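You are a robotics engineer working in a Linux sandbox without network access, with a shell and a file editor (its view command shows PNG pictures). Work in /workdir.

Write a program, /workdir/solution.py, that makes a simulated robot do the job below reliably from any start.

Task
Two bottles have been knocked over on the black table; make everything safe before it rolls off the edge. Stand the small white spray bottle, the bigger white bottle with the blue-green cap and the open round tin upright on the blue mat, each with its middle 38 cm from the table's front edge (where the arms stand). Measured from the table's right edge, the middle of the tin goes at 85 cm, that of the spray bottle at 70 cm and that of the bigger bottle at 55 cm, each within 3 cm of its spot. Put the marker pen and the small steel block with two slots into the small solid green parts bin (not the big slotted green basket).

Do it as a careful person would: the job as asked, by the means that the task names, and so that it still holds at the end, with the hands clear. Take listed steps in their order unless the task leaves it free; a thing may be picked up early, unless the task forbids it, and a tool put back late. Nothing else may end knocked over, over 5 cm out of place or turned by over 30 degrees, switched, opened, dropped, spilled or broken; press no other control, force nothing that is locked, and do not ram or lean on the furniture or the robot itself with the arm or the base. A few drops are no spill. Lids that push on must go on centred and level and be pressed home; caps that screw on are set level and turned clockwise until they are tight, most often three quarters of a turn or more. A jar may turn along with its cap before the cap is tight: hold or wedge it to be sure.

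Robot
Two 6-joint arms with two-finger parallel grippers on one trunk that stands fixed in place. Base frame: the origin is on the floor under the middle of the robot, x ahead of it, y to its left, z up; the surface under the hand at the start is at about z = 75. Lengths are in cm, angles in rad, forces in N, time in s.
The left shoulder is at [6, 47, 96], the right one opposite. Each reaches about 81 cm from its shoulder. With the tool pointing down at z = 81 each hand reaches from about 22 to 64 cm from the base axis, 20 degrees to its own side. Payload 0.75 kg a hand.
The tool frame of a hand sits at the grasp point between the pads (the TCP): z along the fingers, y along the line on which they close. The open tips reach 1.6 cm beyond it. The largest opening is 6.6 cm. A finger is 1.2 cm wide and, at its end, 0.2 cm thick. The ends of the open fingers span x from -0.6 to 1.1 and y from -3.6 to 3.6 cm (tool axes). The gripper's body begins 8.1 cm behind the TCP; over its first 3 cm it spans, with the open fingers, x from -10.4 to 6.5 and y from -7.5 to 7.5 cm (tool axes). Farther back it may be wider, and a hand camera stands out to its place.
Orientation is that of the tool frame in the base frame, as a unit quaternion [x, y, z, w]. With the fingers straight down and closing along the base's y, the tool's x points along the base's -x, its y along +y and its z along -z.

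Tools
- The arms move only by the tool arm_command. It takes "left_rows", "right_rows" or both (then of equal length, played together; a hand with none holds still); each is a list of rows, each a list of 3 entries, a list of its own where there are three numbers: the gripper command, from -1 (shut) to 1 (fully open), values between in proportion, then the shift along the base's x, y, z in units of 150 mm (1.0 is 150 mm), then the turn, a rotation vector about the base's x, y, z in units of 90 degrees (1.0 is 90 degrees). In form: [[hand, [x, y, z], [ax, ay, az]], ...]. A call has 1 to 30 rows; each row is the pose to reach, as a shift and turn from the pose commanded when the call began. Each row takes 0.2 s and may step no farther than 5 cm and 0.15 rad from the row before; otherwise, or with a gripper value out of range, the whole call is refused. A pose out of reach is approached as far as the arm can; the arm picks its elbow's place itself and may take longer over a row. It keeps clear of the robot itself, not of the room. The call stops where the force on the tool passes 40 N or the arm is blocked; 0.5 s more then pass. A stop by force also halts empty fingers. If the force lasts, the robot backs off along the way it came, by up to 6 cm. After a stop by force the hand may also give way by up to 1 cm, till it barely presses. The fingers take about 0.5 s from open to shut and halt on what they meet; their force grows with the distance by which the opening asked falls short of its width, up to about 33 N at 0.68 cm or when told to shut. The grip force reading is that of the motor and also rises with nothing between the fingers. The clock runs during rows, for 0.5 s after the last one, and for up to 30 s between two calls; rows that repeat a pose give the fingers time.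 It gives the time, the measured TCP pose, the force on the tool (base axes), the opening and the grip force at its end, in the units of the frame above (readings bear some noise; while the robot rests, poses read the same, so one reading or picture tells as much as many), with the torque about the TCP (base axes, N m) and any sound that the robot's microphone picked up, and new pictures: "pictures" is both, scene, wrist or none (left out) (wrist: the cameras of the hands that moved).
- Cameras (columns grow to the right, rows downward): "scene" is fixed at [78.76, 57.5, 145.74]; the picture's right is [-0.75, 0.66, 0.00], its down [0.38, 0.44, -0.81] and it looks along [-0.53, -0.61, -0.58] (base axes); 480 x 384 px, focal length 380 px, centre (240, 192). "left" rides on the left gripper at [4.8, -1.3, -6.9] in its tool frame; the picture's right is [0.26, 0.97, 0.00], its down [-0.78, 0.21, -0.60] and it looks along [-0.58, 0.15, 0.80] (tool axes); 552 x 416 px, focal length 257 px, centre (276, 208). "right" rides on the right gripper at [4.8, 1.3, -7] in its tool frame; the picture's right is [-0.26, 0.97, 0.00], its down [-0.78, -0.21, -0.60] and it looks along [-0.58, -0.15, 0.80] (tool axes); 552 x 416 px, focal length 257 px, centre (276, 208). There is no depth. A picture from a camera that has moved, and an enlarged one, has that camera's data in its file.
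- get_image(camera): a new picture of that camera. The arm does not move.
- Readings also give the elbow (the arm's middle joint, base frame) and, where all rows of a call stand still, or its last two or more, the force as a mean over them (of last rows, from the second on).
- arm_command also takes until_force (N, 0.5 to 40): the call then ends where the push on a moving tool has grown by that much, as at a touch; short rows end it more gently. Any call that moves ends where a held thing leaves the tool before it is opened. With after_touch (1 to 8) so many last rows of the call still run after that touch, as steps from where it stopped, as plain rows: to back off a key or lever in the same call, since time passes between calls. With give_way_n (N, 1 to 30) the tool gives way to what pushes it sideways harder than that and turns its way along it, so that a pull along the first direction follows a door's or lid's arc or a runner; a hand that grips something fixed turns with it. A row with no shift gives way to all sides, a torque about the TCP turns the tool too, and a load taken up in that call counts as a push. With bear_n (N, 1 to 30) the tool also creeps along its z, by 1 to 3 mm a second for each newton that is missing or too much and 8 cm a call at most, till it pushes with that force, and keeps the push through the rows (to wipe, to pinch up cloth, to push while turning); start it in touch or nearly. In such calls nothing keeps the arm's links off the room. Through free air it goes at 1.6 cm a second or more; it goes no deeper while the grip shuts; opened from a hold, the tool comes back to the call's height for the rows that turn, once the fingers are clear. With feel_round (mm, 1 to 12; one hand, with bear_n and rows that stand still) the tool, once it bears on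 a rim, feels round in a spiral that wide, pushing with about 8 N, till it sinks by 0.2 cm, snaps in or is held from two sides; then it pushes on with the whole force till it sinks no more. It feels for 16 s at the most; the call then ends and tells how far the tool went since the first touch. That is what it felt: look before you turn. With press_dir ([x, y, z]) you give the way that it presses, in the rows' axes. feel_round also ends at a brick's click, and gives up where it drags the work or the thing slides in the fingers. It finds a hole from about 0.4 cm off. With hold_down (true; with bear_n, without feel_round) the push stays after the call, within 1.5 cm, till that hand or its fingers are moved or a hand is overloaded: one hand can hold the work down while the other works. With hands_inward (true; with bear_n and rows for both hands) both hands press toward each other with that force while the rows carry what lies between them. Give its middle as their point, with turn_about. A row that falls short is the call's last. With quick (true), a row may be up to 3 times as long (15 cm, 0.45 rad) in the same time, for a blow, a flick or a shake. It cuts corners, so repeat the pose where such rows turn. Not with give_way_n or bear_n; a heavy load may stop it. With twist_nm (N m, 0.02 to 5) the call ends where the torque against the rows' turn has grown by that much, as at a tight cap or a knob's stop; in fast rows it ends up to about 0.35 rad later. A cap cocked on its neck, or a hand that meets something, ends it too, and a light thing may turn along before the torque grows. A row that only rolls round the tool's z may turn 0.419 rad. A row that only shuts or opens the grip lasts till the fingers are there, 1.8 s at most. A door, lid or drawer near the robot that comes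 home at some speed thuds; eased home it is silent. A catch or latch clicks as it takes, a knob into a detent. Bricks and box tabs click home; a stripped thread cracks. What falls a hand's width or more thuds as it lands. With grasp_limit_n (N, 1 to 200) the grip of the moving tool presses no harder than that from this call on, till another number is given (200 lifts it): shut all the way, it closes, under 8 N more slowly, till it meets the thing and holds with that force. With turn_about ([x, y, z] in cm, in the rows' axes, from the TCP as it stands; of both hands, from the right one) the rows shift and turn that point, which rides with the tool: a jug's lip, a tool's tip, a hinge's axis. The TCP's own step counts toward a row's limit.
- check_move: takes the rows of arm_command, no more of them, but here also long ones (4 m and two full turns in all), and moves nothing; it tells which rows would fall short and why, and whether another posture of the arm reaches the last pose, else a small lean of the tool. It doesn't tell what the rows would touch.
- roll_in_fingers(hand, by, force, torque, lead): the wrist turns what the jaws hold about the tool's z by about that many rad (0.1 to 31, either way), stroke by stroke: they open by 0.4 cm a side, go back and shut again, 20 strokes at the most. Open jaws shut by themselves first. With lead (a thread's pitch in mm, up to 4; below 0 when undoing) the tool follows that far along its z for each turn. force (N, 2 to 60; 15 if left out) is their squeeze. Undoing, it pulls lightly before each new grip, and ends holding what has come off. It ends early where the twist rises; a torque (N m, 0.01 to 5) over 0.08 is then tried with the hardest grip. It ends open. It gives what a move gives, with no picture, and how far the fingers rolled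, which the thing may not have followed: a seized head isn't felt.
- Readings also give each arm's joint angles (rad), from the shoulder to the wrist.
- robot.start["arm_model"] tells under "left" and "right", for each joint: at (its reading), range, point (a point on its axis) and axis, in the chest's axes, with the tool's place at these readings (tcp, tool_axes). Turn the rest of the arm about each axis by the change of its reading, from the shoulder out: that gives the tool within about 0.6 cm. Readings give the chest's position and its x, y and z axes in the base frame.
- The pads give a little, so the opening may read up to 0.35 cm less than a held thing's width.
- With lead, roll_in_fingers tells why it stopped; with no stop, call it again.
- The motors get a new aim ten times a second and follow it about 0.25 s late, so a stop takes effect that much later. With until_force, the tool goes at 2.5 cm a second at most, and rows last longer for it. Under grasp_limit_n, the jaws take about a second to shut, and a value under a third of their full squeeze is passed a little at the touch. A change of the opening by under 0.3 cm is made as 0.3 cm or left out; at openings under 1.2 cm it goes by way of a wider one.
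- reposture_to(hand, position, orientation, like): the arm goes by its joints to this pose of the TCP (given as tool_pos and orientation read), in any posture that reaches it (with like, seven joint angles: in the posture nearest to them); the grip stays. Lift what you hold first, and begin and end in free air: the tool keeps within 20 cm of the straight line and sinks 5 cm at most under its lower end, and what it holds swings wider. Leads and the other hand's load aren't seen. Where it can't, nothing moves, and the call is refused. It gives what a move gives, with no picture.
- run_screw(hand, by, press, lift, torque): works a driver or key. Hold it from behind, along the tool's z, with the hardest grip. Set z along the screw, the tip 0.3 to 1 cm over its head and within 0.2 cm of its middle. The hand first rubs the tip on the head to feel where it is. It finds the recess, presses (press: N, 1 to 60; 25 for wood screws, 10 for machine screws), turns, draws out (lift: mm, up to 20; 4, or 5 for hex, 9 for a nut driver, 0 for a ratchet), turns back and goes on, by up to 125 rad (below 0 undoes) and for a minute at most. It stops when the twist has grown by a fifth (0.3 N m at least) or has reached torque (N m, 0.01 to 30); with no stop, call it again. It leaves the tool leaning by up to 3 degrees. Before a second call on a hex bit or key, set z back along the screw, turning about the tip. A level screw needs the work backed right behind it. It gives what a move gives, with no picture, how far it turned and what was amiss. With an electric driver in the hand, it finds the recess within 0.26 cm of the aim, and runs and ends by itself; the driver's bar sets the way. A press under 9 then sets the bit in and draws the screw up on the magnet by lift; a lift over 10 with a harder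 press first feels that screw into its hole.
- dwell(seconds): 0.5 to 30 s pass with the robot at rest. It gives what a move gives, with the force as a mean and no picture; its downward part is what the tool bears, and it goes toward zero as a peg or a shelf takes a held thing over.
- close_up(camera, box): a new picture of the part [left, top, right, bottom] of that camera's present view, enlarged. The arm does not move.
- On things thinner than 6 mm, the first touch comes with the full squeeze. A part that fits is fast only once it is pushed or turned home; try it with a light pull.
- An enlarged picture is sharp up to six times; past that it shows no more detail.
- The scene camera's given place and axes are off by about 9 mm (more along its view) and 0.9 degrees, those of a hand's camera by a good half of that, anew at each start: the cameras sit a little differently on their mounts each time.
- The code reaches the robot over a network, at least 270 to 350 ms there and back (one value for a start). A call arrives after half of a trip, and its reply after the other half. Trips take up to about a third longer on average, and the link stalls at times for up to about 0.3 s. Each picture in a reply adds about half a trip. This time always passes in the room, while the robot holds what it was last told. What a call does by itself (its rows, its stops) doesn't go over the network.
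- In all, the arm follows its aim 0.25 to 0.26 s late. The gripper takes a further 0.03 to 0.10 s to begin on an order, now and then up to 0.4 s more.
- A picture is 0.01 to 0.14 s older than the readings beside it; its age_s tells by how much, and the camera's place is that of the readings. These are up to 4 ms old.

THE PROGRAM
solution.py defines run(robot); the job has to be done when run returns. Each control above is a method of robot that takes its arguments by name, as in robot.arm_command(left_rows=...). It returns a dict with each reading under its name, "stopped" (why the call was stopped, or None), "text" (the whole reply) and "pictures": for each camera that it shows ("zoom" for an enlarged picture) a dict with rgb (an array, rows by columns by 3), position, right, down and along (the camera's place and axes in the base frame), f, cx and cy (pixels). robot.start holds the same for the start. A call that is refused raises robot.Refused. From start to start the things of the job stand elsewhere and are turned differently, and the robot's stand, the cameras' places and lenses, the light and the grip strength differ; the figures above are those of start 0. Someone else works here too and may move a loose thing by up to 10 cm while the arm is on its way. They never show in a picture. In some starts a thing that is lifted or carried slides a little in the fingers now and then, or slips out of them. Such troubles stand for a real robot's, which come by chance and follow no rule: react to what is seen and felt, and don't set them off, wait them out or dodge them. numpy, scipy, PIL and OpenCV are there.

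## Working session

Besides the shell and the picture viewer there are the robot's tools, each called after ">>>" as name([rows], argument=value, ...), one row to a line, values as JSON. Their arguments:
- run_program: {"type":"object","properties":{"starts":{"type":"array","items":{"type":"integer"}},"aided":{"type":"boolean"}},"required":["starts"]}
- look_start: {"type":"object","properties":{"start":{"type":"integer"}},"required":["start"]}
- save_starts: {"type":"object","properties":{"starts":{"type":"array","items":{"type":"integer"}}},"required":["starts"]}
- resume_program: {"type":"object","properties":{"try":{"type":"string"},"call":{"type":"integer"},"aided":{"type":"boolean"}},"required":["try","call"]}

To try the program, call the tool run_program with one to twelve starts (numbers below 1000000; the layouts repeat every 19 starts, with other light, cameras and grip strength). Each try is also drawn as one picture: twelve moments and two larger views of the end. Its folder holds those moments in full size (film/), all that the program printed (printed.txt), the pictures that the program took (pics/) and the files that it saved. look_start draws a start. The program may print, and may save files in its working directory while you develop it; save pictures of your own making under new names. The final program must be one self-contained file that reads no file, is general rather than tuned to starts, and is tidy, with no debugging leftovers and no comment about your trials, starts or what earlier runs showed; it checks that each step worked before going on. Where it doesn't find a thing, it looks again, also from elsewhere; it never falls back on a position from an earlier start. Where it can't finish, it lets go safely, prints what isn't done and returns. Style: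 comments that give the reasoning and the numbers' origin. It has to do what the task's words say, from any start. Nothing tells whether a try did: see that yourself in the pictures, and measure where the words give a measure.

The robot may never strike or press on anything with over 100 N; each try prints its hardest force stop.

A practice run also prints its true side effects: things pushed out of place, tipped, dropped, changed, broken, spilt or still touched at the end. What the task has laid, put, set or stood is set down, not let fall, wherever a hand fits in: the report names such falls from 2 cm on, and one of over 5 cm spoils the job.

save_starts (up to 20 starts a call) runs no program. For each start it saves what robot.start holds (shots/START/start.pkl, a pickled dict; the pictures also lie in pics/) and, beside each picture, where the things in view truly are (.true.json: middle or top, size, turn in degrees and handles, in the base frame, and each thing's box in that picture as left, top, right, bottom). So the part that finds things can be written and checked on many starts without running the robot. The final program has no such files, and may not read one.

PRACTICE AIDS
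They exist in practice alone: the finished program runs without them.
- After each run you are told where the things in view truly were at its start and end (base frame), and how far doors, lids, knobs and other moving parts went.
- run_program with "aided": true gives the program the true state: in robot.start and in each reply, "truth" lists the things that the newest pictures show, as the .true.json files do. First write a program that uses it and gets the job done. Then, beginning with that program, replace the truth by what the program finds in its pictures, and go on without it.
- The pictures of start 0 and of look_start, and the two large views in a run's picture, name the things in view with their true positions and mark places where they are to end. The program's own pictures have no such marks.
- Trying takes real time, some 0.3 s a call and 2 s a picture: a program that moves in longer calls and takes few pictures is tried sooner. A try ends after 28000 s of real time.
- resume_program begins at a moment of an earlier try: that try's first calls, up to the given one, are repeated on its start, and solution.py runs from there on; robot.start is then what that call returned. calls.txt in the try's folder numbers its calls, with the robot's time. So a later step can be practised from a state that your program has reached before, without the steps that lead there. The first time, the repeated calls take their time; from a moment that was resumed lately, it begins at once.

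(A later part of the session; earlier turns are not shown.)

```bash
cd /workdir && cat src/70_eyes.py && cat src/00_head.py src/10_kin.py src/15_body.py
```

```text
# ------------------------------------------------------------------------------------- looking
def rivals(shape, pose):
    """Other poses whose outline shares long edges with this one's, so that a fit could not tell."""
    if shape is BIN or shape.round and pose[2, 2] > 0.7:
        return []
    axis = pose[:3, 2 if shape.round else 0]
    others = [shifted(pose, by * axis) for by in (-7.5, -5.0, -2.5, 2.5, 5.0, 7.5)]
    if shape is PEN:
        # Its black cap hardly shows on the black table, so it may lie end for end about its white barrel.
        others.append(pose @ frame(np.diag([1.0, -1, -1]), 2 * shape.solids[0].pose[:3, 3]))
    return others


class Eyes:
    """Takes the pictures and keeps the things' poses in line with them."""

    # Scores: the things reach about 0.6 to 0.9 (bottles in the hand's shade 0.35), other edges mostly under 0.3.
    FOUND, SURE, DOUBTFUL = 0.58, 0.5, 0.38
    ENOUGH = 25  # samples, which is about a third of an outline

    def __init__(self, rig, calibration, planner):
        self.rig, self.calibration, self.planner, self.things = rig, calibration, planner, planner.things
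        self.overview = next(view for view in rig.views(rig.robot.start) if view.camera == "scene")

    def _take(self, control, **arguments):
        view, = self.rig.views(self.rig.call(control, **arguments))
        self.calibration.place(view)
        return view

    def wrist(self, hand):
        return self._take("get_image", camera=hand)

    def scene(self, middle, width):
        """An enlarged picture of `width` cm around a point, from the fixed camera."""
        view = self.overview
        size = np.array(view.rgb.shape[1::-1])
        half = size / 2 * np.clip(width * view.f / view.depth(middle) / size[0], 0.2, 1)
        centre = np.clip(view.project(middle), half, size - half)
        return self._take("close_up", camera="scene", box=[int(edge) for edge in (*(centre - half), *(centre + half))])

    def screens(self, thing):
        """All that could hide a thing."""
        others = [other for other in self.things.values() if other is not thing and other.pose is not None]
        return self.planner.fixed + [solid for other in others for solid in other.solids()]

    def in_bin(self, points):
        bin_ = self.things[BIN].pose
        if bin_ is None:
            return np.zeros(points.shape[:-1], bool)
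        return (np.abs((points[..., :2] - bin_[:2, 3]) @ bin_[:2, :2]) < BIN_INSIDE).all(-1)

    def note(self, thing, pose):
        """Take a pose as known, and with it whether the thing is where the task wants it."""
        thing.pose, thing.searches = pose, 0
        if thing.spot is not None:
            # Half of the 3 cm allowed is left for the error of the measurement.
            thing.placed = thing.stance() == "upright" and length(pose[:2, 3] - thing.spot) < 1.5
        elif thing.shape is not BIN:
            thing.placed = bool(self.in_bin(pose[:3, 3]))

    def _vacant(self, thing, pose):
        """Whether nothing else is known to fill the room of this pose."""
        points, solids = carry(pose, thing.shape.points), Thing(thing.shape, pose).solids()
        return (all(solid.distance(points).min() > -1.2 for solid in self.planner.fixed)
                and not any(solid.distance(other.pose[:3, 3]) < -0.3 or any(
                    each.distance(points).min() < -0.6 for each in other.solids())
                    for other in self.things.values() if other is not thing and other.pose is not None
                    for solid in solids[:1]))

    def find(self, things, views, reach=np.inf):
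        """Search the table for things, within `reach` of their hints."""
        places, found = map_places(2), []
        open_ = (self.planner.table.inside(places) > -1) & (places[..., 0] > PLATE[..., 0].max()) & ~self.in_bin(places)
        for thing in things:
            area = open_ if thing.hint is None else open_ & (length(places - thing.hint[:2]) < reach)
            found += [(each, thing) for each in search(thing.shape, views, area, self.screens(thing))]
        # White things resemble each other, so the clearest sightings claim their places first.
        clearest = {thing: max([each.score for each, owner in found if owner is thing], default=0) for thing in things}
        for sighting, thing in sorted(found, key=lambda pair: (-clearest[pair[1]], -pair[0].support)):
            if thing.pose is None and self._convincing(sighting) and self._vacant(thing, sighting.pose):
                if thing.hint is not None and length(sighting.pose[:3, 3] - thing.hint) < 1:
                    thing.alarms += 1
                self.note(thing, sighting.pose)
        for thing in things:
            if thing.pose is None and thing.shape in (PEN, BLOCK):
                self.find_in_bin(thing, views, self.FOUND)

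    def _convincing(self, sighting):
        return sighting.score >= self.FOUND and sighting.seen >= 2 * self.ENOUGH

    def find_in_bin(self, thing, views, least):
        """Whether a thing shows in the bin; the block may lean on the pen there."""
        lifts = (BIN_FLOOR,) if thing.shape is PEN else (BIN_FLOOR, BIN_FLOOR + 1.2)
        found = [each for lift in lifts
                 for each in search(thing.shape, views, self.in_bin(map_places(2)), self.screens(thing), lift)
                 if each.score >= least and each.seen >= self.ENOUGH and self.in_bin(each.pose[:3, 3])]
        if found:
            self.note(thing, max(found, key=lambda each: each.support).pose)
        return bool(found)

    def _best_fit(self, thing, pose, others, views, **freedom):
        """The fit from a pose, unless one from the other poses is clearly better."""
        screens = self.screens(thing)
        own = fit_outline(thing.shape, pose, views, screens, **freedom)
        fits = [fit_outline(thing.shape, other, views, screens, **freedom) for other in others]
        fits = [each for each in fits if each.score > self.DOUBTFUL and each.support > 1.1 * abs(own.support) + 2]
        return max(fits, key=lambda each: each.support, default=own)

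    def check(self, thing, view, refine=False):
        """Whether a thing is still at its place, as far as a view shows; if not, it is lost.

        With `refine`, the view is close enough to improve the pose.
        """
        def sight(view):
            return self._best_fit(thing, thing.pose, rivals(thing.shape, thing.pose), [view])

        def shift(sighting):
            return length(sighting.pose[:3, 3] - thing.pose[:3, 3])

        first = sight(view)
        if first.seen >= self.ENOUGH and first.score >= self.SURE and shift(first) < 1.5:
            if refine:
                thing.pose = first.pose
            return True
        if first.seen < self.ENOUGH and not refine:
            return True
        # In doubt the fixed camera is a second witness.
        witnesses = [each for each in (first, sight(self.scene(thing.pose[:3, 3], 35))) if each.seen >= self.ENOUGH]
        scores = [each.score * (shift(each) < 2 or thing.alarms > 1) for each in witnesses]
        if not scores or np.mean(scores) >= self.DOUBTFUL * 0.7 ** thing.alarms:
            return True
        print(f"The {thing.shape.name} is not where it was.")
        thing.lose()
        return False

    def check_all(self, view, but=None):
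        """Check all things that stand free in a view; tells whether none is lost."""
        return all([self.check(thing, view) for thing in self.things.values()
                    if thing is not but and thing.pose is not None and not (thing.placed and thing.spot is None)])

    def watch(self):
        """Check with the fixed camera that nothing has moved."""
        places = np.array([thing.pose[:3, 3] for thing in self.things.values() if thing.pose is not None])
        if len(places):
            self.check_all(self.scene((places.min(0) + places.max(0)) / 2, length(np.ptp(places, axis=0)) + 15))

    def in_hand(self, arm, thing, views):
        """The pose of the held thing, which may have slid or swung between the fingers."""
        tool, pose = arm.pose, thing.pose
        slips = [(x, 0, z, 0, turn, 0) for x, z, turn in itertools.product((-1.5, 0, 1.5), (0, 1.5), (-0.25, 0, 0.25))]
        others = [tool @ nudge(slip) @ np.linalg.inv(tool) @ pose for slip in slips] + rivals(thing.shape, pose)
        sighting = self._best_fit(thing, pose, others, views, spread=IN_HAND, axes=tool)
        return sighting.pose if sighting.score > self.DOUBTFUL and sighting.seen >= self.ENOUGH else pose


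"""Stand two bottles and a tin on their spots and put a pen and a block into the parts bin.

The program first photographs the table from a ring of poses. The table's own texture ties the
pictures together, which calibrates both arms and all cameras. It then measures the table's edges,
fits a shape model of each thing to the pictures, and moves the things one by one: plan a grasp
that is free of collisions, look again from close by, grip, carry, set down by touch, and check.
Lengths are in cm, angles in rad and forces in N; places are in the robot's base frame.
"""
import functools
import itertools
from dataclasses import dataclass, field, replace

import cv2
import numpy as np
from scipy import ndimage
from scipy.spatial.transform import Rotation

TABLE_Z = 75.0  # from the robot's description; the calibration takes the table top as this plane
UP = np.array([0.0, 0.0, 1.0])
HANDS = ("left", "right")
MIRROR = {"right": 1.0, "left": -1.0}  # the left arm is the right one mirrored in y


class Mishap(Exception):
    """A step did not come out as planned."""


class Dropped(Mishap):
    """The held thing has left the fingers."""


# ---------------------------------------------------------------------------------- geometry
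def turn_z(angle):
    """Rotation matrices about z, for one angle or an array of them."""
    c, s = np.cos(angle), np.sin(angle)
    out = np.zeros(np.shape(angle) + (3, 3))
    out[..., 0, 0], out[..., 0, 1], out[..., 1, 0], out[..., 1, 1], out[..., 2, 2] = c, -s, s, c, 1
    return out


def turn_y(angle):
    """Rotation matrices about y, for one angle or an array of them."""
    c, s = np.cos(angle), np.sin(angle)
    out = np.zeros(np.shape(angle) + (3, 3))
    out[..., 0, 0], out[..., 0, 2], out[..., 2, 0], out[..., 2, 2], out[..., 1, 1] = c, s, -s, c, 1
    return out


def frame(rotation, place):
    """4 x 4 poses from rotations and places (both may be arrays of them)."""
    place = np.asarray(place, float)
    out = np.zeros(np.broadcast_shapes(rotation.shape[:-2], place.shape[:-1]) + (4, 4))
    out[..., :3, :3], out[..., :3, 3], out[..., 3, 3] = rotation, place, 1
    return out


def nudge(six):
    """The pose that shifts by the first three numbers and turns by the last three."""
    return frame(cv2.Rodrigues(np.array(six[3:], float))[0], six[:3])


def shifted(pose, by):
    """Poses moved by a vector given in the base's axes."""
    return frame(pose[..., :3, :3], pose[..., :3, 3] + by)


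def carry(pose, points):
    """Points (n x 3) given in a pose's frame, in the outer frame; poses may be stacked."""
    return points @ np.swapaxes(pose[..., :3, :3], -1, -2) + pose[..., None, :3, 3]


def turn_between(start, end):
    """Rotation vector, in the base's axes, that leads from one pose's attitude to another's."""
    return Rotation.from_matrix(end[:3, :3] @ start[:3, :3].T).as_rotvec()


def tool_attitude(heading, tilt, roll=0.0):
    """Fingers down, leaned by `tilt` toward `heading`, then rolled about their own axis."""
    return turn_z(heading) @ turn_y(np.pi - np.asarray(tilt)) @ turn_z(roll)


def length(vectors):
    return np.linalg.norm(vectors, axis=-1)


def ramp(value, zero, one):
    return np.clip((value - zero) / (one - zero), 0, 1)


# -------------------------------------------------------------------------------- kinematics
JOINTS = [0, 1, 3, 4, 5, 6]  # the third of the seven readings is a fixed dummy


class Kinematics:
    """One arm: waist, shoulder, elbow and a wrist whose three axes meet.

    The motors' readings are not the links' true angles. `errors` holds what the calibration
    finds: six zero offsets and, for each joint, how far it gives under the arm's own weight.
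    """

    LEVERS = np.array([55.0, 55.0, 45.0, 20.0, 22.0, 11.0])  # about how far the hand goes for each rad

    def __init__(self, start, hand):
        model = start["arm_model"][hand]
        _, shoulder, _, elbow, _, wrist, _ = np.array(model["point"])
        self.mirror = MIRROR[hand]
        self.shoulder = shoulder + start["chest position"]
        self.upper, self.fore = length(elbow - shoulder), length(wrist - elbow)
        self.hand = length(np.array(model["tcp"]) - wrist)
        # The upper arm is cranked: it leans forward by this much at a shoulder reading of zero.
        lean = np.arctan2((elbow - shoulder) @ turn_z(self.mirror * model["at"][0])[:, 0],
                          (elbow - shoulder)[2])
        self.crank = lean - model["at"][1]
        self.low, self.high = np.array(model["range"])[JOINTS].T
        self.errors = np.zeros(12)

    def chain(self, q):
        """Elbow, wrist and tool pose, and the six joint axes, for link angles q (..., 6)."""
        waist = turn_z(self.mirror * q[..., 0])
        elbow = self.shoulder + self.upper * (waist @ turn_y(q[..., 1] + self.crank))[..., 2]
        fore = waist @ turn_y(q[..., 1] + q[..., 2])
        wrist = elbow + self.fore * fore[..., 2]
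        rolled = fore @ turn_z(self.mirror * q[..., 3])
        tool = rolled @ turn_y(q[..., 4]) @ turn_z(self.mirror * q[..., 5])
        axes = (self.mirror * waist[..., 2], waist[..., 1], waist[..., 1],
                self.mirror * fore[..., 2], rolled[..., 1], self.mirror * tool[..., 2])
        return elbow, wrist, frame(tool, wrist + self.hand * tool[..., 2]), axes

    def tool(self, q):
        return self.chain(q)[2]

    def reach(self, q):
        """How far out from the shoulder the middle of the hand is."""
        _, wrist, tool, _ = self.chain(q)
        return length(((wrist + tool[..., :3, 3]) / 2 - self.shoulder)[..., :2])

    def slack(self, q):
        """True link angles less the motors' readings."""
        elbow, wrist, tool, axes = self.chain(q)
        # The hand's weight is taken to hang midway along it, a little toward its bracket.
        weight = (wrist + tool[..., :3, 3]) / 2 - tool[..., :3, 0]
        pivots = (self.shoulder, self.shoulder, elbow, wrist, wrist, wrist)
        levers = [np.sum(axis * np.cross(weight - pivot, -UP), -1)
                  for axis, pivot in zip(axes, pivots)]
        return self.errors[:6] + self.errors[6:] * np.stack(levers, -1)

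    def true_tool(self, q):
        """Where the tool really is when the motors read q."""
        return self.tool(q + self.slack(q))

    def solve(self, pose, flip=1.0):
        """Link angles (elbow up) for tool poses; `flip` is the sign of the wrist's bend.

        A pose beyond reach gives an arm stretched straight, which `room` then rejects.
        """
        reach = pose[..., :3, 3] - self.hand * pose[..., :3, 2] - self.shoulder
        cosine = (length(reach) ** 2 - self.upper ** 2 - self.fore ** 2) / (2 * self.upper * self.fore)
        bend = np.arccos(np.clip(cosine, -1, 1))
        waist = np.arctan2(reach[..., 1], reach[..., 0])
        lean = (np.arctan2(length(reach[..., :2]), reach[..., 2])
                - np.arctan2(self.fore * np.sin(bend), self.upper + self.fore * np.cos(bend)))
        w = np.swapaxes(turn_z(waist) @ turn_y(lean + bend), -1, -2) @ pose[..., :3, :3]
        return np.stack([self.mirror * waist, lean - self.crank, bend + self.crank,
                         self.mirror * np.arctan2(flip * w[..., 1, 2], flip * w[..., 0, 2]),
                         flip * np.arccos(np.clip(w[..., 2, 2], -1, 1)),
                         self.mirror * np.arctan2(flip * w[..., 2, 1], -flip * w[..., 2, 0])], -1)

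    def motors(self, pose, flip=1.0):
        """The motor readings at which the tool truly has this pose."""
        links = self.solve(pose, flip)
        return links - self.slack(links)

    def room(self, q):
        """Angle left to the nearest joint stop, stretched elbow or straight wrist.

        Near those two straight poses the robot's own path following stalls.
        """
        stops = np.minimum(q - self.low, self.high - q).min(-1)
        return np.minimum(stops, np.minimum(q[..., 2] - self.crank - 0.2, np.abs(q[..., 4]) - 0.2))


# --------------------------------------------------------------------------- the robot's body
# Sizes are from the robot's description and from scaled pictures of the gripper (tool frame).
OPEN = 6.6
FINGER_TIP = 1.56  # how far the tips reach beyond the TCP


def taper(first, second):
    """Corners (2 x 2 x 2) of the solid between two rectangles (x from, to, y from, to, z)."""
    return np.array([[[(end[i], end[2 + j], end[4]) for end in (first, second)]
                      for j in (0, 1)] for i in (0, 1)], float)


def cuboid(x, y, z):
    return taper((*x, *y, z[0]), (*x, *y, z[1]))


def skin(corners, spacing):
    """Points all over such a solid's faces, at most `spacing` apart."""
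    counts = [int(np.ceil(length(np.diff(corners, axis=k)).max() / spacing)) + 1 for k in range(3)]
    shares = np.stack(np.meshgrid(*[np.linspace(0, 1, n) for n in counts]), -1).reshape(-1, 3)
    shares = shares[((shares == 0) | (shares == 1)).any(1)]
    weights = np.stack([1 - shares, shares], -1)
    return np.einsum("ni,nj,nk,ijkc->nc", weights[:, 0], weights[:, 1], weights[:, 2], corners)


def fingers(gap):
    """Each finger as a wedge and the root that joins it to the rail."""
    inner = gap / 2
    tip = (-0.3, 1.0, inner, inner + 0.3, FINGER_TIP)
    root = (-2.4, 2.7, inner + 0.4, inner + 2.95)
    one = [taper(tip, (*root, -5.5)), taper((*root, -5.5), (*root, -7.6))]
    return one + [solid * [1, -1, 1] for solid in one]


PALM = [cuboid((-1.9, 2.4), (-7.6, 7.6), (-7.6, -10.4)),  # rail of the fingers
        cuboid((-11.3, -3.0), (-2.6, 2.6), (-9.8, -14.2)),  # bracket
        cuboid((-3.5, 6.7), (-2.6, 2.6), (-10.0, -13.5)),  # motor and camera holder
        cuboid((-3.8, 3.8), (-3.8, 3.8), (-13.5, -23.0)),  # wrist
        cuboid((4.4, 6.7), (-2.5, 2.5), (-7.3, -10.0))]  # camera
LINK_RADIUS = 4.0
PLATE = cuboid((-20.0, 17.6), (-60.8, 60.8), (78.3, 83.3))  # both arms stand on it


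def link_points(start, end, radius=LINK_RADIUS):
    """Points whose hull covers an arm's link."""
    around = np.array(list(itertools.product((-1, 0, 1), repeat=3)), float)
    around *= radius / np.maximum(length(around), 1)[:, None]
    return (np.linspace(start, end, 6)[:, None] + around).reshape(-1, 3)
```

```bash
cd /workdir && grep -n -A28 "MOVE.*tin" runs/011_start41/dbg.txt | head -90; echo ------; grep -n -B22 -A6 "PRINT Trouble" runs/011_start38/dbg.txt | head -80
```

```text
168: 192.4 MOVE tin [27.76 23.48 78.3 ] upright left cost 0.5 t0 open 2.5 stop None
169- 198.2       l 17 at [25.51 25.48 87.87] miss [ 0.22 -0.48 -2.13] gap 6.56 F [8.0, -10.1, -4.3]
170- 199.7       l 2 at [25.48 25.73 87.83] miss [ 0.2  -0.22 -2.17] gap 2.56 F [6.4, -8.8, -5.5]
171- 199.7 PRINT Trouble: the left hand is 2.2 cm off its way.
172- 201.7       l 6 at [25.65 25.97 95.03] miss [ 0.08 -0.25 -1.79] gap 2.56 F [-1.4, -1.6, -9.9]
173- 201.7   PIC 42 watch ['zoom']
174- 201.7     fit  spray bottle scene 0.77/49 [-0.07 -0.05 -0.  ] 0 deg
175- 201.7     fit  bigger bottle scene 0.73/69 [ 0.04 -0.05 -0.  ] 0 deg
176- 201.7     fit  marker pen scene 0.69/66 [0.13 0.06 0.  ] 3 deg
177- 201.7     fit  steel block scene 0.88/46 [0.02 0.02 0.  ] 1 deg
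178- 201.7     fit  parts bin scene 0.80/200 [-0.16 -0.08 -0.  ] 0 deg
179- 204.2       l 5 at [19.86 24.97 99.14] miss [ 0.17  0.14 -2.01] gap 2.56 F [7.7, -8.3, 1.6]
180- 205.6       l 2 at [19.8  25.08 99.1 ] miss [ 0.11  0.25 -2.05] gap 6.56 F [6.8, -8.4, 0.1]
181- 205.6   PIC 43 locate ['left']
182- 205.6   PIC 44 locate ['zoom']
183- 209.0       l 7 at [26.33 18.47 99.63] miss [ 0.06 -0.23 -2.37] gap 6.56 F [-7.6, 10.5, -5.5]
184- 209.0   PIC 45 locate ['left']
185- 209.0   PIC 46 locate ['zoom']
186- 209.0     search tin 4 0.83/391[27.7 23.6 78.3]
187- 209.0 NOTE tin [27.72 23.56 78.3 ] upright placed False [50.94 23.93]
188: 209.0 MOVE tin [27.72 23.56 78.3 ] upright left cost 0.5 t0 open 2.5 stop None
189- 212.8       l 5 at [24.69 23.92 88.5 ] miss [ 0.36 -0.54 -1.49] gap 6.56 F [3.0, -3.9, 4.7]
190- 214.2       l 2 at [24.65 23.97 88.37] miss [ 0.31 -0.49 -1.63] gap 2.56 F [1.9, -2.0, 2.9]
191- 214.2 PRINT Trouble: the left hand is 1.7 cm off its way.
192- 216.5       l 7 at [24.62 24.28 95.52] miss [ 0.08 -0.39 -1.83] gap 2.56 F [-0.1, -2.0, -8.7]
193- 216.5   PIC 47 watch ['zoom']
194- 216.5     fit  spray bottle scene 0.77/49 [-0.08 -0.05 -0.  ] 0 deg
195- 216.5     fit  bigger bottle scene 0.73/69 [ 0.04 -0.05 -0.  ] 0 deg
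196- 216.5     fit  marker pen scene 0.69/66 [0.13 0.06 0.  ] 3 deg
197- 216.5     fit  steel block scene 0.88/46 [0.02 0.02 0.  ] 1 deg
198- 216.5     fit  parts bin scene 0.80/200 [-0.18 -0.08 -0.  ] 0 deg
199- 219.0       l 4 at [ 21.82  23.44 100.11] miss [ 0.03 -0.15 -1.68] gap 2.56 F [1.5, 1.1, -9.5]
200- 220.5       l 2 at [ 21.77  23.44 100.22] miss [-0.02 -0.15 -1.58] gap 6.56 F [2.7, -1.1, -6.6]
201- 220.5   PIC 48 locate ['left']
202- 220.5   PIC 49 locate ['zoom']
203- 223.9       l 7 at [28.94 18.47 99.61] miss [ 0.12 -0.21 -2.39] gap 6.56 F [-8.6, 8.3, -5.1]
204- 223.9   PIC 50 locate ['left']
205- 223.9   PIC 51 locate ['zoom']
206- 223.9     search tin 4 0.85/390[27.7 23.5 78.3] 0.22/50[40.1 40.6 78.6] 0.14/83[41.7 38.6 78.6]
207- 223.9 NOTE tin [27.71 23.53 78.3 ] upright placed False [50.94 23.93]
208: 223.9 MOVE tin [27.71 23.53 78.3 ] upright left cost 0.5 t0 open 2.5 stop None
209- 233.9       l 32 at [24.56 24.5  88.02] miss [ 0.23  0.06 -1.98] gap 6.56 F [6.8, -8.8, -0.2]
210- 235.4       l 2 at [24.58 24.47 88.02] miss [ 0.25  0.02 -1.98] gap 2.56 F [3.4, -4.5, -3.1]
211- 235.4 PRINT Trouble: the left hand is 2.0 cm off its way.
212- 237.5       l 6 at [24.65 24.22 95.13] miss [ 0.28 -0.09 -1.88] gap 2.56 F [0.4, -0.1, -10.0]
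213- 237.5   PIC 52 watch ['zoom']
214- 237.5     fit  spray bottle scene 0.77/49 [-0.08 -0.06 -0.  ] 0 deg
215- 237.5     fit  bigger bottle scene 0.73/69 [ 0.04 -0.05 -0.  ] 0 deg
216- 237.5     fit  marker pen scene 0.70/66 [0.08 0.04 0.  ] 2 deg
217- 237.5     fit  steel block scene 0.88/46 [0.01 0.02 0.  ] 1 deg
218- 237.5     fit  parts bin scene 0.81/200 [-0.16 -0.08 -0.  ] 0 deg
219- 240.2       l 6 at [ 26.75  28.14 100.26] miss [ 0.15 -0.27 -1.74] gap 2.56 F [-0.4, -0.6, -9.4]
220- 241.6       l 2 at [ 26.78  28.19 100.29] miss [ 0.18 -0.22 -1.71] gap 6.56 F [2.1, -1.1, -7.3]
221- 241.6   PIC 53 locate ['left']
222- 241.6   PIC 54 locate ['zoom']
223- 244.7       l 6 at [20.23 32.   97.77] miss [ 0.2   0.17 -2.09] gap 6.56 F [7.4, -5.1, 4.9]
224- 244.7   PIC 55 locate ['left']
225- 244.7   PIC 56 locate ['zoom']
226- 244.7     search tin 4 0.87/391[27.7 23.5 78.3]
227- 244.7 NOTE tin [27.7  23.51 78.3 ] upright placed False [50.94 23.93]
228: 244.7 MOVE tin [27.7  23.51 78.3 ] upright left cost 0.5 t0 open 2.5 stop None
229- 252.1       l 24 at [24.77 22.4  87.59] miss [ 0.45 -0.21 -2.41] gap 6.56 F [-5.8, 10.1, 1.3]
230- 253.5       l 2 at [24.8  22.29 87.59] miss [ 0.48 -0.31 -2.41] gap 2.56 F [-2.3, 5.4, 2.0]
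231- 253.5 PRINT Trouble: the left hand is 2.5 cm off its way.
232- 255.6       l 6 at [24.83 22.69 94.64] miss [ 0.23 -0.13 -1.93] gap 2.56 F [-0.7, -1.2, -9.4]
233- 255.6   PIC 57 watch ['zoom']
234- 255.6     fit  spray bottle scene 0.77/49 [-0.07 -0.05 -0.  ] 0 deg
235- 255.6     fit  bigger bottle scene 0.73/69 [ 0.04 -0.04 -0.  ] 0 deg
236- 255.6     fit  marker pen scene 0.69/66 [0.12 0.06 0.  ] 3 deg
237- 255.6     fit  steel block scene 0.88/46 [0.01 0.02 0.  ] 1 deg
238- 255.6     fit  parts bin scene 0.80/200 [-0.18 -0.09 -0.  ] 0 deg
239- 257.9       l 4 at [ 24.56  23.45 100.47] miss [ 0.25 -0.05 -1.79] gap 2.56 F [1.8, -0.3, -8.0]
240- 259.4       l 2 at [ 24.54  23.48 100.81] miss [ 0.23 -0.02 -1.46] gap 6.56 F [4.0, -3.3, -3.3]
241- 259.4   PIC 58 locate ['left']
242- 259.4   PIC 59 locate ['zoom']
243- 262.5       l 6 at [17.69 28.27 97.83] miss [ 0.18  0.11 -2.07] gap 6.56 F [4.5, -7.2, 6.2]
244- 262.5   PIC 60 locate ['left']
245- 262.5   PIC 61 locate ['zoom']
246- 262.5     search tin 4 0.86/391[27.7 23.6 78.3] 0.11/254[42.4 25.1 78.6]
247- 262.5 NOTE tin [27.68 23.57 78.3 ] upright placed False [50.94 23.93]
248: 262.5 MOVE tin [27.68 23.57 78.3 ] upright left cost 0.5 t0 open 2.5 stop None
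249- 270.4       l 25 at [24.41 22.31 87.65] miss [ 0.11 -0.35 -2.35] gap 6.56 F [-7.9, 9.4, -1.5]
250- 271.9       l 2 at [24.45 22.3  87.66] miss [ 0.15 -0.36 -2.34] gap 2.56 F [-6.2, 9.0, -1.3]
251- 271.9 PRINT Trouble: the left hand is 2.4 cm off its way.
252- 274.0       l 6 at [24.67 22.06 94.84] miss [ 0.16 -0.05 -1.82] gap 2.56 F [0.9, 1.1, -10.3]
253- 274.0   PIC 62 watch ['zoom']
254- 274.0     fit  spray bottle scene 0.77/49 [-0.07 -0.06 -0.  ] 0 deg
255- 274.0     fit  bigger bottle scene 0.73/69 [ 0.04 -0.05 -0.  ] 0 deg
256- 274.0     fit  marker pen scene 0.69/66 [0.13 0.06 0.  ] 3 deg
257- 274.0     fit  steel block scene 0.88/46 [0.02 0.02 0.  ] 1 deg
------
67- 118.8     fit  spray bottle left 0.76/53 [ 0.05  0.01 -0.  ] 0 deg
68- 120.7       l 3 at [44.52 -1.16 79.5 ] miss [ 0.04  0.02 -0.02] gap 6.6 F [-9.4, 15.7, 5.8]
69- 120.7   PIC 25 approach ['left']
70- 120.7     fit  spray bottle left 0.73/49 [ 0.02 -0.   -0.  ] 0 deg
71- 122.6       l 3 at [46.51 -1.56 77.23] miss [0.13 0.04 0.01] gap 6.6 F [-10.5, 15.5, 6.7]
72- 122.6   PIC 26 approach ['left']
73- 122.6     fit  spray bottle left 0.11/34 [ 0.38 -0.22 -0.  ] 5 deg
74- 122.6   PIC 27 check ['zoom']
75- 122.6     fit  spray bottle scene 0.75/48 [-0.35 -0.06 -0.  ] 1 deg
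76- 125.5       l 2 at [46.66 -1.58 77.21] miss [ 0.28  0.01 -0.01] gap 4.12 F [-5.7, 9.8, 5.5]
77- 127.0       l 3 at [46.76 -1.7  80.61] miss [ 0.11 -0.13 -0.1 ] gap 4.12 F [0.4, -0.8, -9.8]
78- 128.8       l 5 at [37.13 -0.34 79.41] miss [-0.27 -0.07 -0.81] gap 4.12 F [8.9, -18.3, -11.1]
79- 129.8       l 1 at [37.25 -0.25 80.07] miss [-0.15  0.02 -0.15] gap 4.12 F [7.6, -18.6, -9.7]
80- 130.9       l 1 at [37.12 -0.17 80.01] miss [-0.28  0.11 -0.21] gap 4.12 F [5.9, -14.1, -11.0]
81- 132.0       l 1 at [37.38 -0.14 80.34] miss [-0.02  0.14  0.12] gap 4.12 F [5.6, -15.6, -10.4]
82- 132.0   PIC 28 deliver ['left']
83- 132.0   PIC 29 deliver ['zoom']
84- 132.0     fit HAND spray bottle left 0.53/72 [0.87 0.08 1.37] 4 deg
85- 132.0     fit  bigger bottle scene 0.80/78 [-0.05 -0.03 -0.  ] 0 deg
86- 132.0     fit  marker pen scene 0.40/10 [ 0.67  0.05 -0.  ] 0 deg
87- 132.0     fit  steel block scene 0.87/43 [-0.02 -0.03  0.  ] 0 deg
88- 132.0     fit  parts bin scene 0.84/38 [ 0.05 -0.25  0.  ] 1 deg
89: 132.0 PRINT Trouble: there is no place to set the spray bottle down.
90- 134.9       l 3 at [37.26 -0.05 83.34] miss [-0.12  0.09  0.  ] gap 4.12 F [6.8, -16.1, -9.7]
91- 134.9 PRINT More trouble: there is no place to set the spray bottle down.
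92- 136.0       l 1 at [37.1   0.28 82.04] miss [-0.16  0.33 -0.79] gap 4.12 F [-0.8, 3.4, 2.8]
93- 137.0       l 1 at [37.25  0.31 81.71] miss [-0.01  0.36 -0.63] gap 4.12 F [0.2, -1.7, 4.3]
94- 138.1       l 1 at [37.25  0.37 81.16] miss [-0.01  0.42 -0.68] gap 4.12 F [0.2, 0.5, 4.4]
95- 139.1       l 1 at [37.25  0.36 80.85] miss [-0.01  0.41 -0.49] gap 4.12 F [0.2, -2.4, 4.6]
```

```bash
cd /workdir && sed -n 1,170p runs/011_start41/dbg.txt | grep -v "fit \|PIC" | cut -c1-170
```

```text
   5.3       l 17 at [ 26.31  62.01 107.75] miss [ 0.31  0.01 -0.25] gap 6.6 F [11.1, 6.5, 7.4]
  10.6       r 17 at [ 26.16 -62.03 107.8 ] miss [ 0.16 -0.03 -0.2 ] gap 6.6 F [11.9, -6.8, 6.3]
  14.6       r 13 at [ 21.92 -24.21 109.99] miss [-0.08 -0.21 -0.01] gap 6.6 F [-6.1, -8.7, -7.1]
  17.1       r 6 at [ 23.81  -6.28 110.21] miss [-0.19 -0.28  0.21] gap 6.6 F [-8.9, -20.3, -13.8]
  22.0       r 17 at [ 41.82  -8.06 107.83] miss [-0.18 -0.06 -0.17] gap 6.6 F [-7.1, -7.0, -1.2]
  26.0       r 13 at [ 49.85  -8.   101.91] miss [-0.15  0.   -0.09] gap 6.6 F [3.6, 2.3, 7.6]
  31.1       r 19 at [ 44.08 -45.78 108.14] miss [0.08 0.22 0.14] gap 6.6 F [16.6, 0.5, 5.6]
  41.3       r 38 at [ 49.91 -24.81 101.74] miss [-0.09  0.19 -0.26] gap 6.6 F [0.3, 1.6, 4.5]
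  44.1       r 7 at [ 39.93 -29.88 112.1 ] miss [-0.07  0.12  0.1 ] gap 6.6 F [-1.1, 0.1, -9.7]
  48.4       r 15 at [ 26.19 -62.   108.15] miss [ 0.19 -0.    0.15] gap 6.6 F [12.3, -5.9, 5.6]
  49.5       l 1 at [ 25.95  62.1  107.86] miss [-0.05  0.1  -0.14] gap 6.6 F [1.5, 0.3, -1.4]
  53.5       l 13 at [ 22.39  24.21 109.74] miss [ 0.39  0.21 -0.26] gap 6.6 F [-4.4, 6.5, -7.7]
  56.2       l 7 at [ 24.01   5.99 110.  ] miss [ 0.01 -0.01  0.  ] gap 6.6 F [-8.0, 19.7, -12.5]
  60.9       l 17 at [ 41.96   8.01 107.64] miss [-0.04  0.01 -0.36] gap 6.6 F [2.5, -5.0, 7.1]
  64.9       l 13 at [ 50.09   8.26 101.75] miss [ 0.09  0.26 -0.25] gap 6.6 F [3.6, -2.1, 7.5]
  70.0       l 19 at [ 43.82  45.79 107.76] miss [-0.18 -0.21 -0.24] gap 6.6 F [15.5, -0.9, 4.3]
  79.9       l 38 at [ 49.93  25.06 102.01] miss [-0.07  0.06  0.01] gap 6.6 F [2.6, -1.5, 6.7]
  82.7       l 7 at [ 39.98  29.98 111.7 ] miss [-0.02 -0.02 -0.3 ] gap 6.6 F [-0.4, -1.3, -7.7]
  87.0       l 15 at [ 26.03  62.13 108.19] miss [0.03 0.13 0.19] gap 6.6 F [11.3, 5.8, 4.9]
  87.0     search spray bottle 22 0.88/420[39.2 11.5 77.2] 0.60/437[35.5  9.1 77.2] 0.48/467[33.9  8.2 77.2]
  87.0     search bigger bottle 22 0.89/461[ 33.7 -13.1  83.1] 0.33/516[39.1 10.4 77.9] 0.32/495[ 31.4 -15.7  77.9]
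  87.0     search tin 22 0.84/669[27.8 23.5 78.3] 0.26/433[45.1 -0.8 78.7] 0.13/312[73.5 23.4 78.7]
  87.0     search marker pen 22 0.77/475[33.3  2.4 75.9] 0.59/477[35.6 -1.  75.9] 0.37/247[ 41.  -50.4  75.9]
  87.0     search steel block 22 0.72/354[ 39.5 -19.6  76. ] 0.50/375[36.1  9.7 76. ] 0.55/230[ 40.7 -51.4  76. ]
  87.0     search parts bin 22 0.79/1336[ 26.7 -40.3  78.8] 0.52/758[55.4 38.5 78.8] 0.47/668[51.9 41.8 78.8]
  87.0 NOTE bigger bottle [ 33.68 -13.08  83.1 ] upright placed False [51.18 -6.07]
  87.0 NOTE spray bottle [39.21 11.53 77.22] lying placed False [51.06  8.93]
  87.0 NOTE tin [27.76 23.48 78.3 ] upright placed False [50.94 23.93]
  87.0 NOTE parts bin [ 26.75 -40.28  78.75] upright placed False None
  87.0 NOTE marker pen [33.31  2.36 75.85] lying placed False None
  87.0 NOTE steel block [ 39.48 -19.56  76.  ] upright placed False None
  87.0 MOVE spray bottle [39.21 11.53 77.22] lying left cost 0.9 t50 open 6.6 stop None
 112.5       l 18 at [43.8  14.29 83.79] miss [ 0.24 -0.06 -0.32] gap 6.6 F [-19.5, 11.2, 2.2]
 113.7       l 2 at [43.85 14.26 83.69] miss [ 0.29 -0.09 -0.43] gap 6.6 F [-16.8, 10.0, 2.6]
 114.8       l 1 at [43.53 14.25 83.57] miss [-0.04 -0.1  -0.55] gap 6.6 F [22.0, -12.8, -5.0]
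 115.9       l 1 at [43.52 14.22 83.93] miss [-0.04 -0.14 -0.18] gap 6.6 F [10.6, -6.7, -7.8]
 117.0       l 1 at [43.5  14.28 84.2 ] miss [-0.06 -0.07  0.08] gap 6.6 F [16.8, -10.9, -6.6]
 119.0       l 3 at [42.45 13.56 82.26] miss [0.21 0.23 0.44] gap 6.6 F [3.6, -0.7, 4.7]
 120.0       l 1 at [42.29 13.36 81.82] miss [0.05 0.04 0.  ] gap 6.6 F [2.4, -0.2, 4.7]
 122.1       l 3 at [40.45 12.27 79.52] miss [-0.08  0.05 -0.  ] gap 6.6 F [4.2, -2.6, 3.8]
 124.1       l 3 at [38.93 11.19 77.27] miss [0.11 0.02 0.05] gap 6.6 F [5.0, -2.5, 3.3]
 126.7       l 2 at [38.89 11.17 77.2 ] miss [ 0.07  0.01 -0.02] gap 4.08 F [-4.7, 4.6, 7.0]
 128.2       l 3 at [38.67 11.29 80.69] miss [-0.23  0.12 -0.01] gap 4.08 F [11.3, -8.2, -9.6]
 133.8       l 23 at [50.75  9.26 83.89] miss [-0.3   0.33 -0.41] gap 4.08 F [-7.0, 7.7, 3.0]
 134.8       l 1 at [50.75  9.28 83.72] miss [-0.3   0.35 -0.58] gap 4.08 F [-10.4, 17.1, 3.3]
 135.8       l 1 at [50.93  9.13 84.  ] miss [-0.13  0.19 -0.3 ] gap 4.08 F [-8.5, 14.1, 2.5]
 136.9       l 1 at [51.07  8.99 84.2 ] miss [ 0.02  0.05 -0.1 ] gap 4.08 F [-2.5, 1.4, 1.2]
 136.9 LOWER
 139.4       l 1 at [51.13  8.96 83.91] miss [-0.11 -0.02 -0.13] gap 4.08 F [-11.6, 16.4, 3.1]
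 140.7       l 2 at [51.42  8.9  82.69] miss [ 0.17 -0.07  0.45] gap 4.08 F [-1.7, -0.2, 4.6]
 141.8       l 1 at [51.37  8.95 81.93] miss [ 0.12 -0.02  0.18] gap 4.08 F [-6.6, 8.3, 4.7]
 142.9       l 1 at [51.37  8.97 81.47] miss [ 0.12 -0.    0.22] gap 4.08 F [-10.6, 12.0, 6.5]
 143.9       l 1 at [51.58  8.95 81.58] miss [ 0.34 -0.03  0.84] gap 4.08 F [-6.4, 6.9, 7.2]
 144.9       l 1 at [51.7   8.97 81.51] miss [ 0.45 -0.01  1.27] gap 4.1 F [-10.7, 12.7, 11.4]
 146.2       l 1 at [51.48  8.95 81.52] miss [ 0.24 -0.02  0.92] gap 4.08 F [9.4, -12.6, -9.4]
 146.2 TOUCH at [ 0.24 -0.02  0.47]
 147.6       l 2 at [51.51  8.85 81.83] miss [ 0.27 -0.12  1.24] gap 6.6 F [9.9, -15.4, -8.4]
 150.3       l 9 at [44.88  6.78 88.63] miss [ 0.04 -0.35  1.01] gap 6.6 F [9.8, -17.0, -5.7]
 150.3 NOTE spray bottle [51.1   8.75 81.9 ] upright placed True [51.06  8.93]
 150.3 MOVE bigger bottle [ 33.68 -13.08  83.1 ] upright left cost 0.4 t40 open 6.6 stop None
 157.1       l 20 at [31.98 -7.72 91.98] miss [-0.2  -0.22  1.08] gap 6.6 F [8.8, -16.1, -2.5]
 158.4       l 2 at [31.96 -7.74 92.1 ] miss [-0.21 -0.24  1.21] gap 6.6 F [8.1, -15.3, -2.8]
 159.5       l 1 at [32.2  -7.59 91.1 ] miss [ 0.02 -0.09  0.21] gap 6.6 F [1.3, -4.1, 6.2]
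 160.5       l 1 at [32.24 -7.54 90.74] miss [ 0.06 -0.04 -0.16] gap 6.6 F [-4.8, 5.7, 1.5]
 162.7       l 3 at [32.82 -9.07 88.47] miss [ 0.08 -0.02 -0.12] gap 6.6 F [-7.4, 16.4, 2.0]
 164.8       l 3 at [ 33.46 -10.99  86.26] miss [ 0.16  0.05 -0.03] gap 6.6 F [-8.7, 18.1, 2.6]
 166.8       l 3 at [ 34.01 -12.89  83.94] miss [ 0.15  0.12 -0.05] gap 6.6 F [-9.0, 20.6, 2.4]
 168.8       l 2 at [ 33.93 -13.01  83.86] miss [ 0.06  0.   -0.13] gap 5.36 F [-8.7, 16.0, 3.1]
 170.8       l 3 at [ 34.01 -12.88  86.96] miss [ 0.08  0.13 -0.41] gap 5.36 F [0.5, 1.3, -10.4]
 174.1       l 11 at [51.08 -5.7  87.05] miss [-0.1   0.36  0.05] gap 5.36 F [-21.2, 21.5, 0.4]
 175.1       l 1 at [51.29 -5.97 86.98] miss [ 0.11  0.1  -0.02] gap 5.36 F [-20.9, 21.9, 1.9]
 177.8       l 2 at [51.46 -6.54 89.26] miss [ 0.01 -0.03 -0.56] gap 5.36 F [-22.2, 25.8, -2.0]
 178.9       l 1 at [51.35 -6.45 89.21] miss [-0.11  0.06 -0.61] gap 5.36 F [26.3, -27.8, -5.2]
 180.5       l 1 at [51.27 -6.24 88.77] miss [-0.19  0.27 -1.05] gap 5.36 F [13.2, -17.3, 0.2]
 181.5       l 1 at [51.45 -6.63 89.71] miss [-0.   -0.13 -0.11] gap 5.36 F [-10.6, 10.5, -6.8]
 181.5 LOWER
 184.8       l 1 at [51.37 -6.29 88.94] miss [-0.06  0.18 -1.23] gap 5.36 F [3.8, -4.5, -5.6]
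 186.3       l 3 at [51.63 -6.41 87.1 ] miss [ 0.2   0.05 -1.26] gap 5.36 F [-14.7, 18.6, 9.8]
 187.4       l 1 at [51.79 -6.58 87.08] miss [ 0.36 -0.12 -0.71] gap 5.36 F [5.5, -4.8, 13.2]
 188.6       l 2 at [51.69 -6.6  86.99] miss [ 0.26 -0.14 -1.2 ] gap 5.36 F [16.7, -19.0, -6.7]
 188.6 TOUCH at [ 0.26 -0.14 -0.18]
 190.0       l 2 at [51.71 -6.72 87.77] miss [ 0.28 -0.26 -0.42] gap 6.56 F [21.3, -24.4, -3.3]
 192.4       l 8 at [48.48 -1.95 93.36] miss [-0.14 -0.07 -1.35] gap 6.56 F [17.1, -19.5, -0.3]
 192.4 NOTE bigger bottle [51.32 -5.73 83.1 ] upright placed True [51.18 -6.07]
 192.4 MOVE tin [27.76 23.48 78.3 ] upright left cost 0.5 t0 open 2.5 stop None
 198.2       l 17 at [25.51 25.48 87.87] miss [ 0.22 -0.48 -2.13] gap 6.56 F [8.0, -10.1, -4.3]
 199.7       l 2 at [25.48 25.73 87.83] miss [ 0.2  -0.22 -2.17] gap 2.56 F [6.4, -8.8, -5.5]
```

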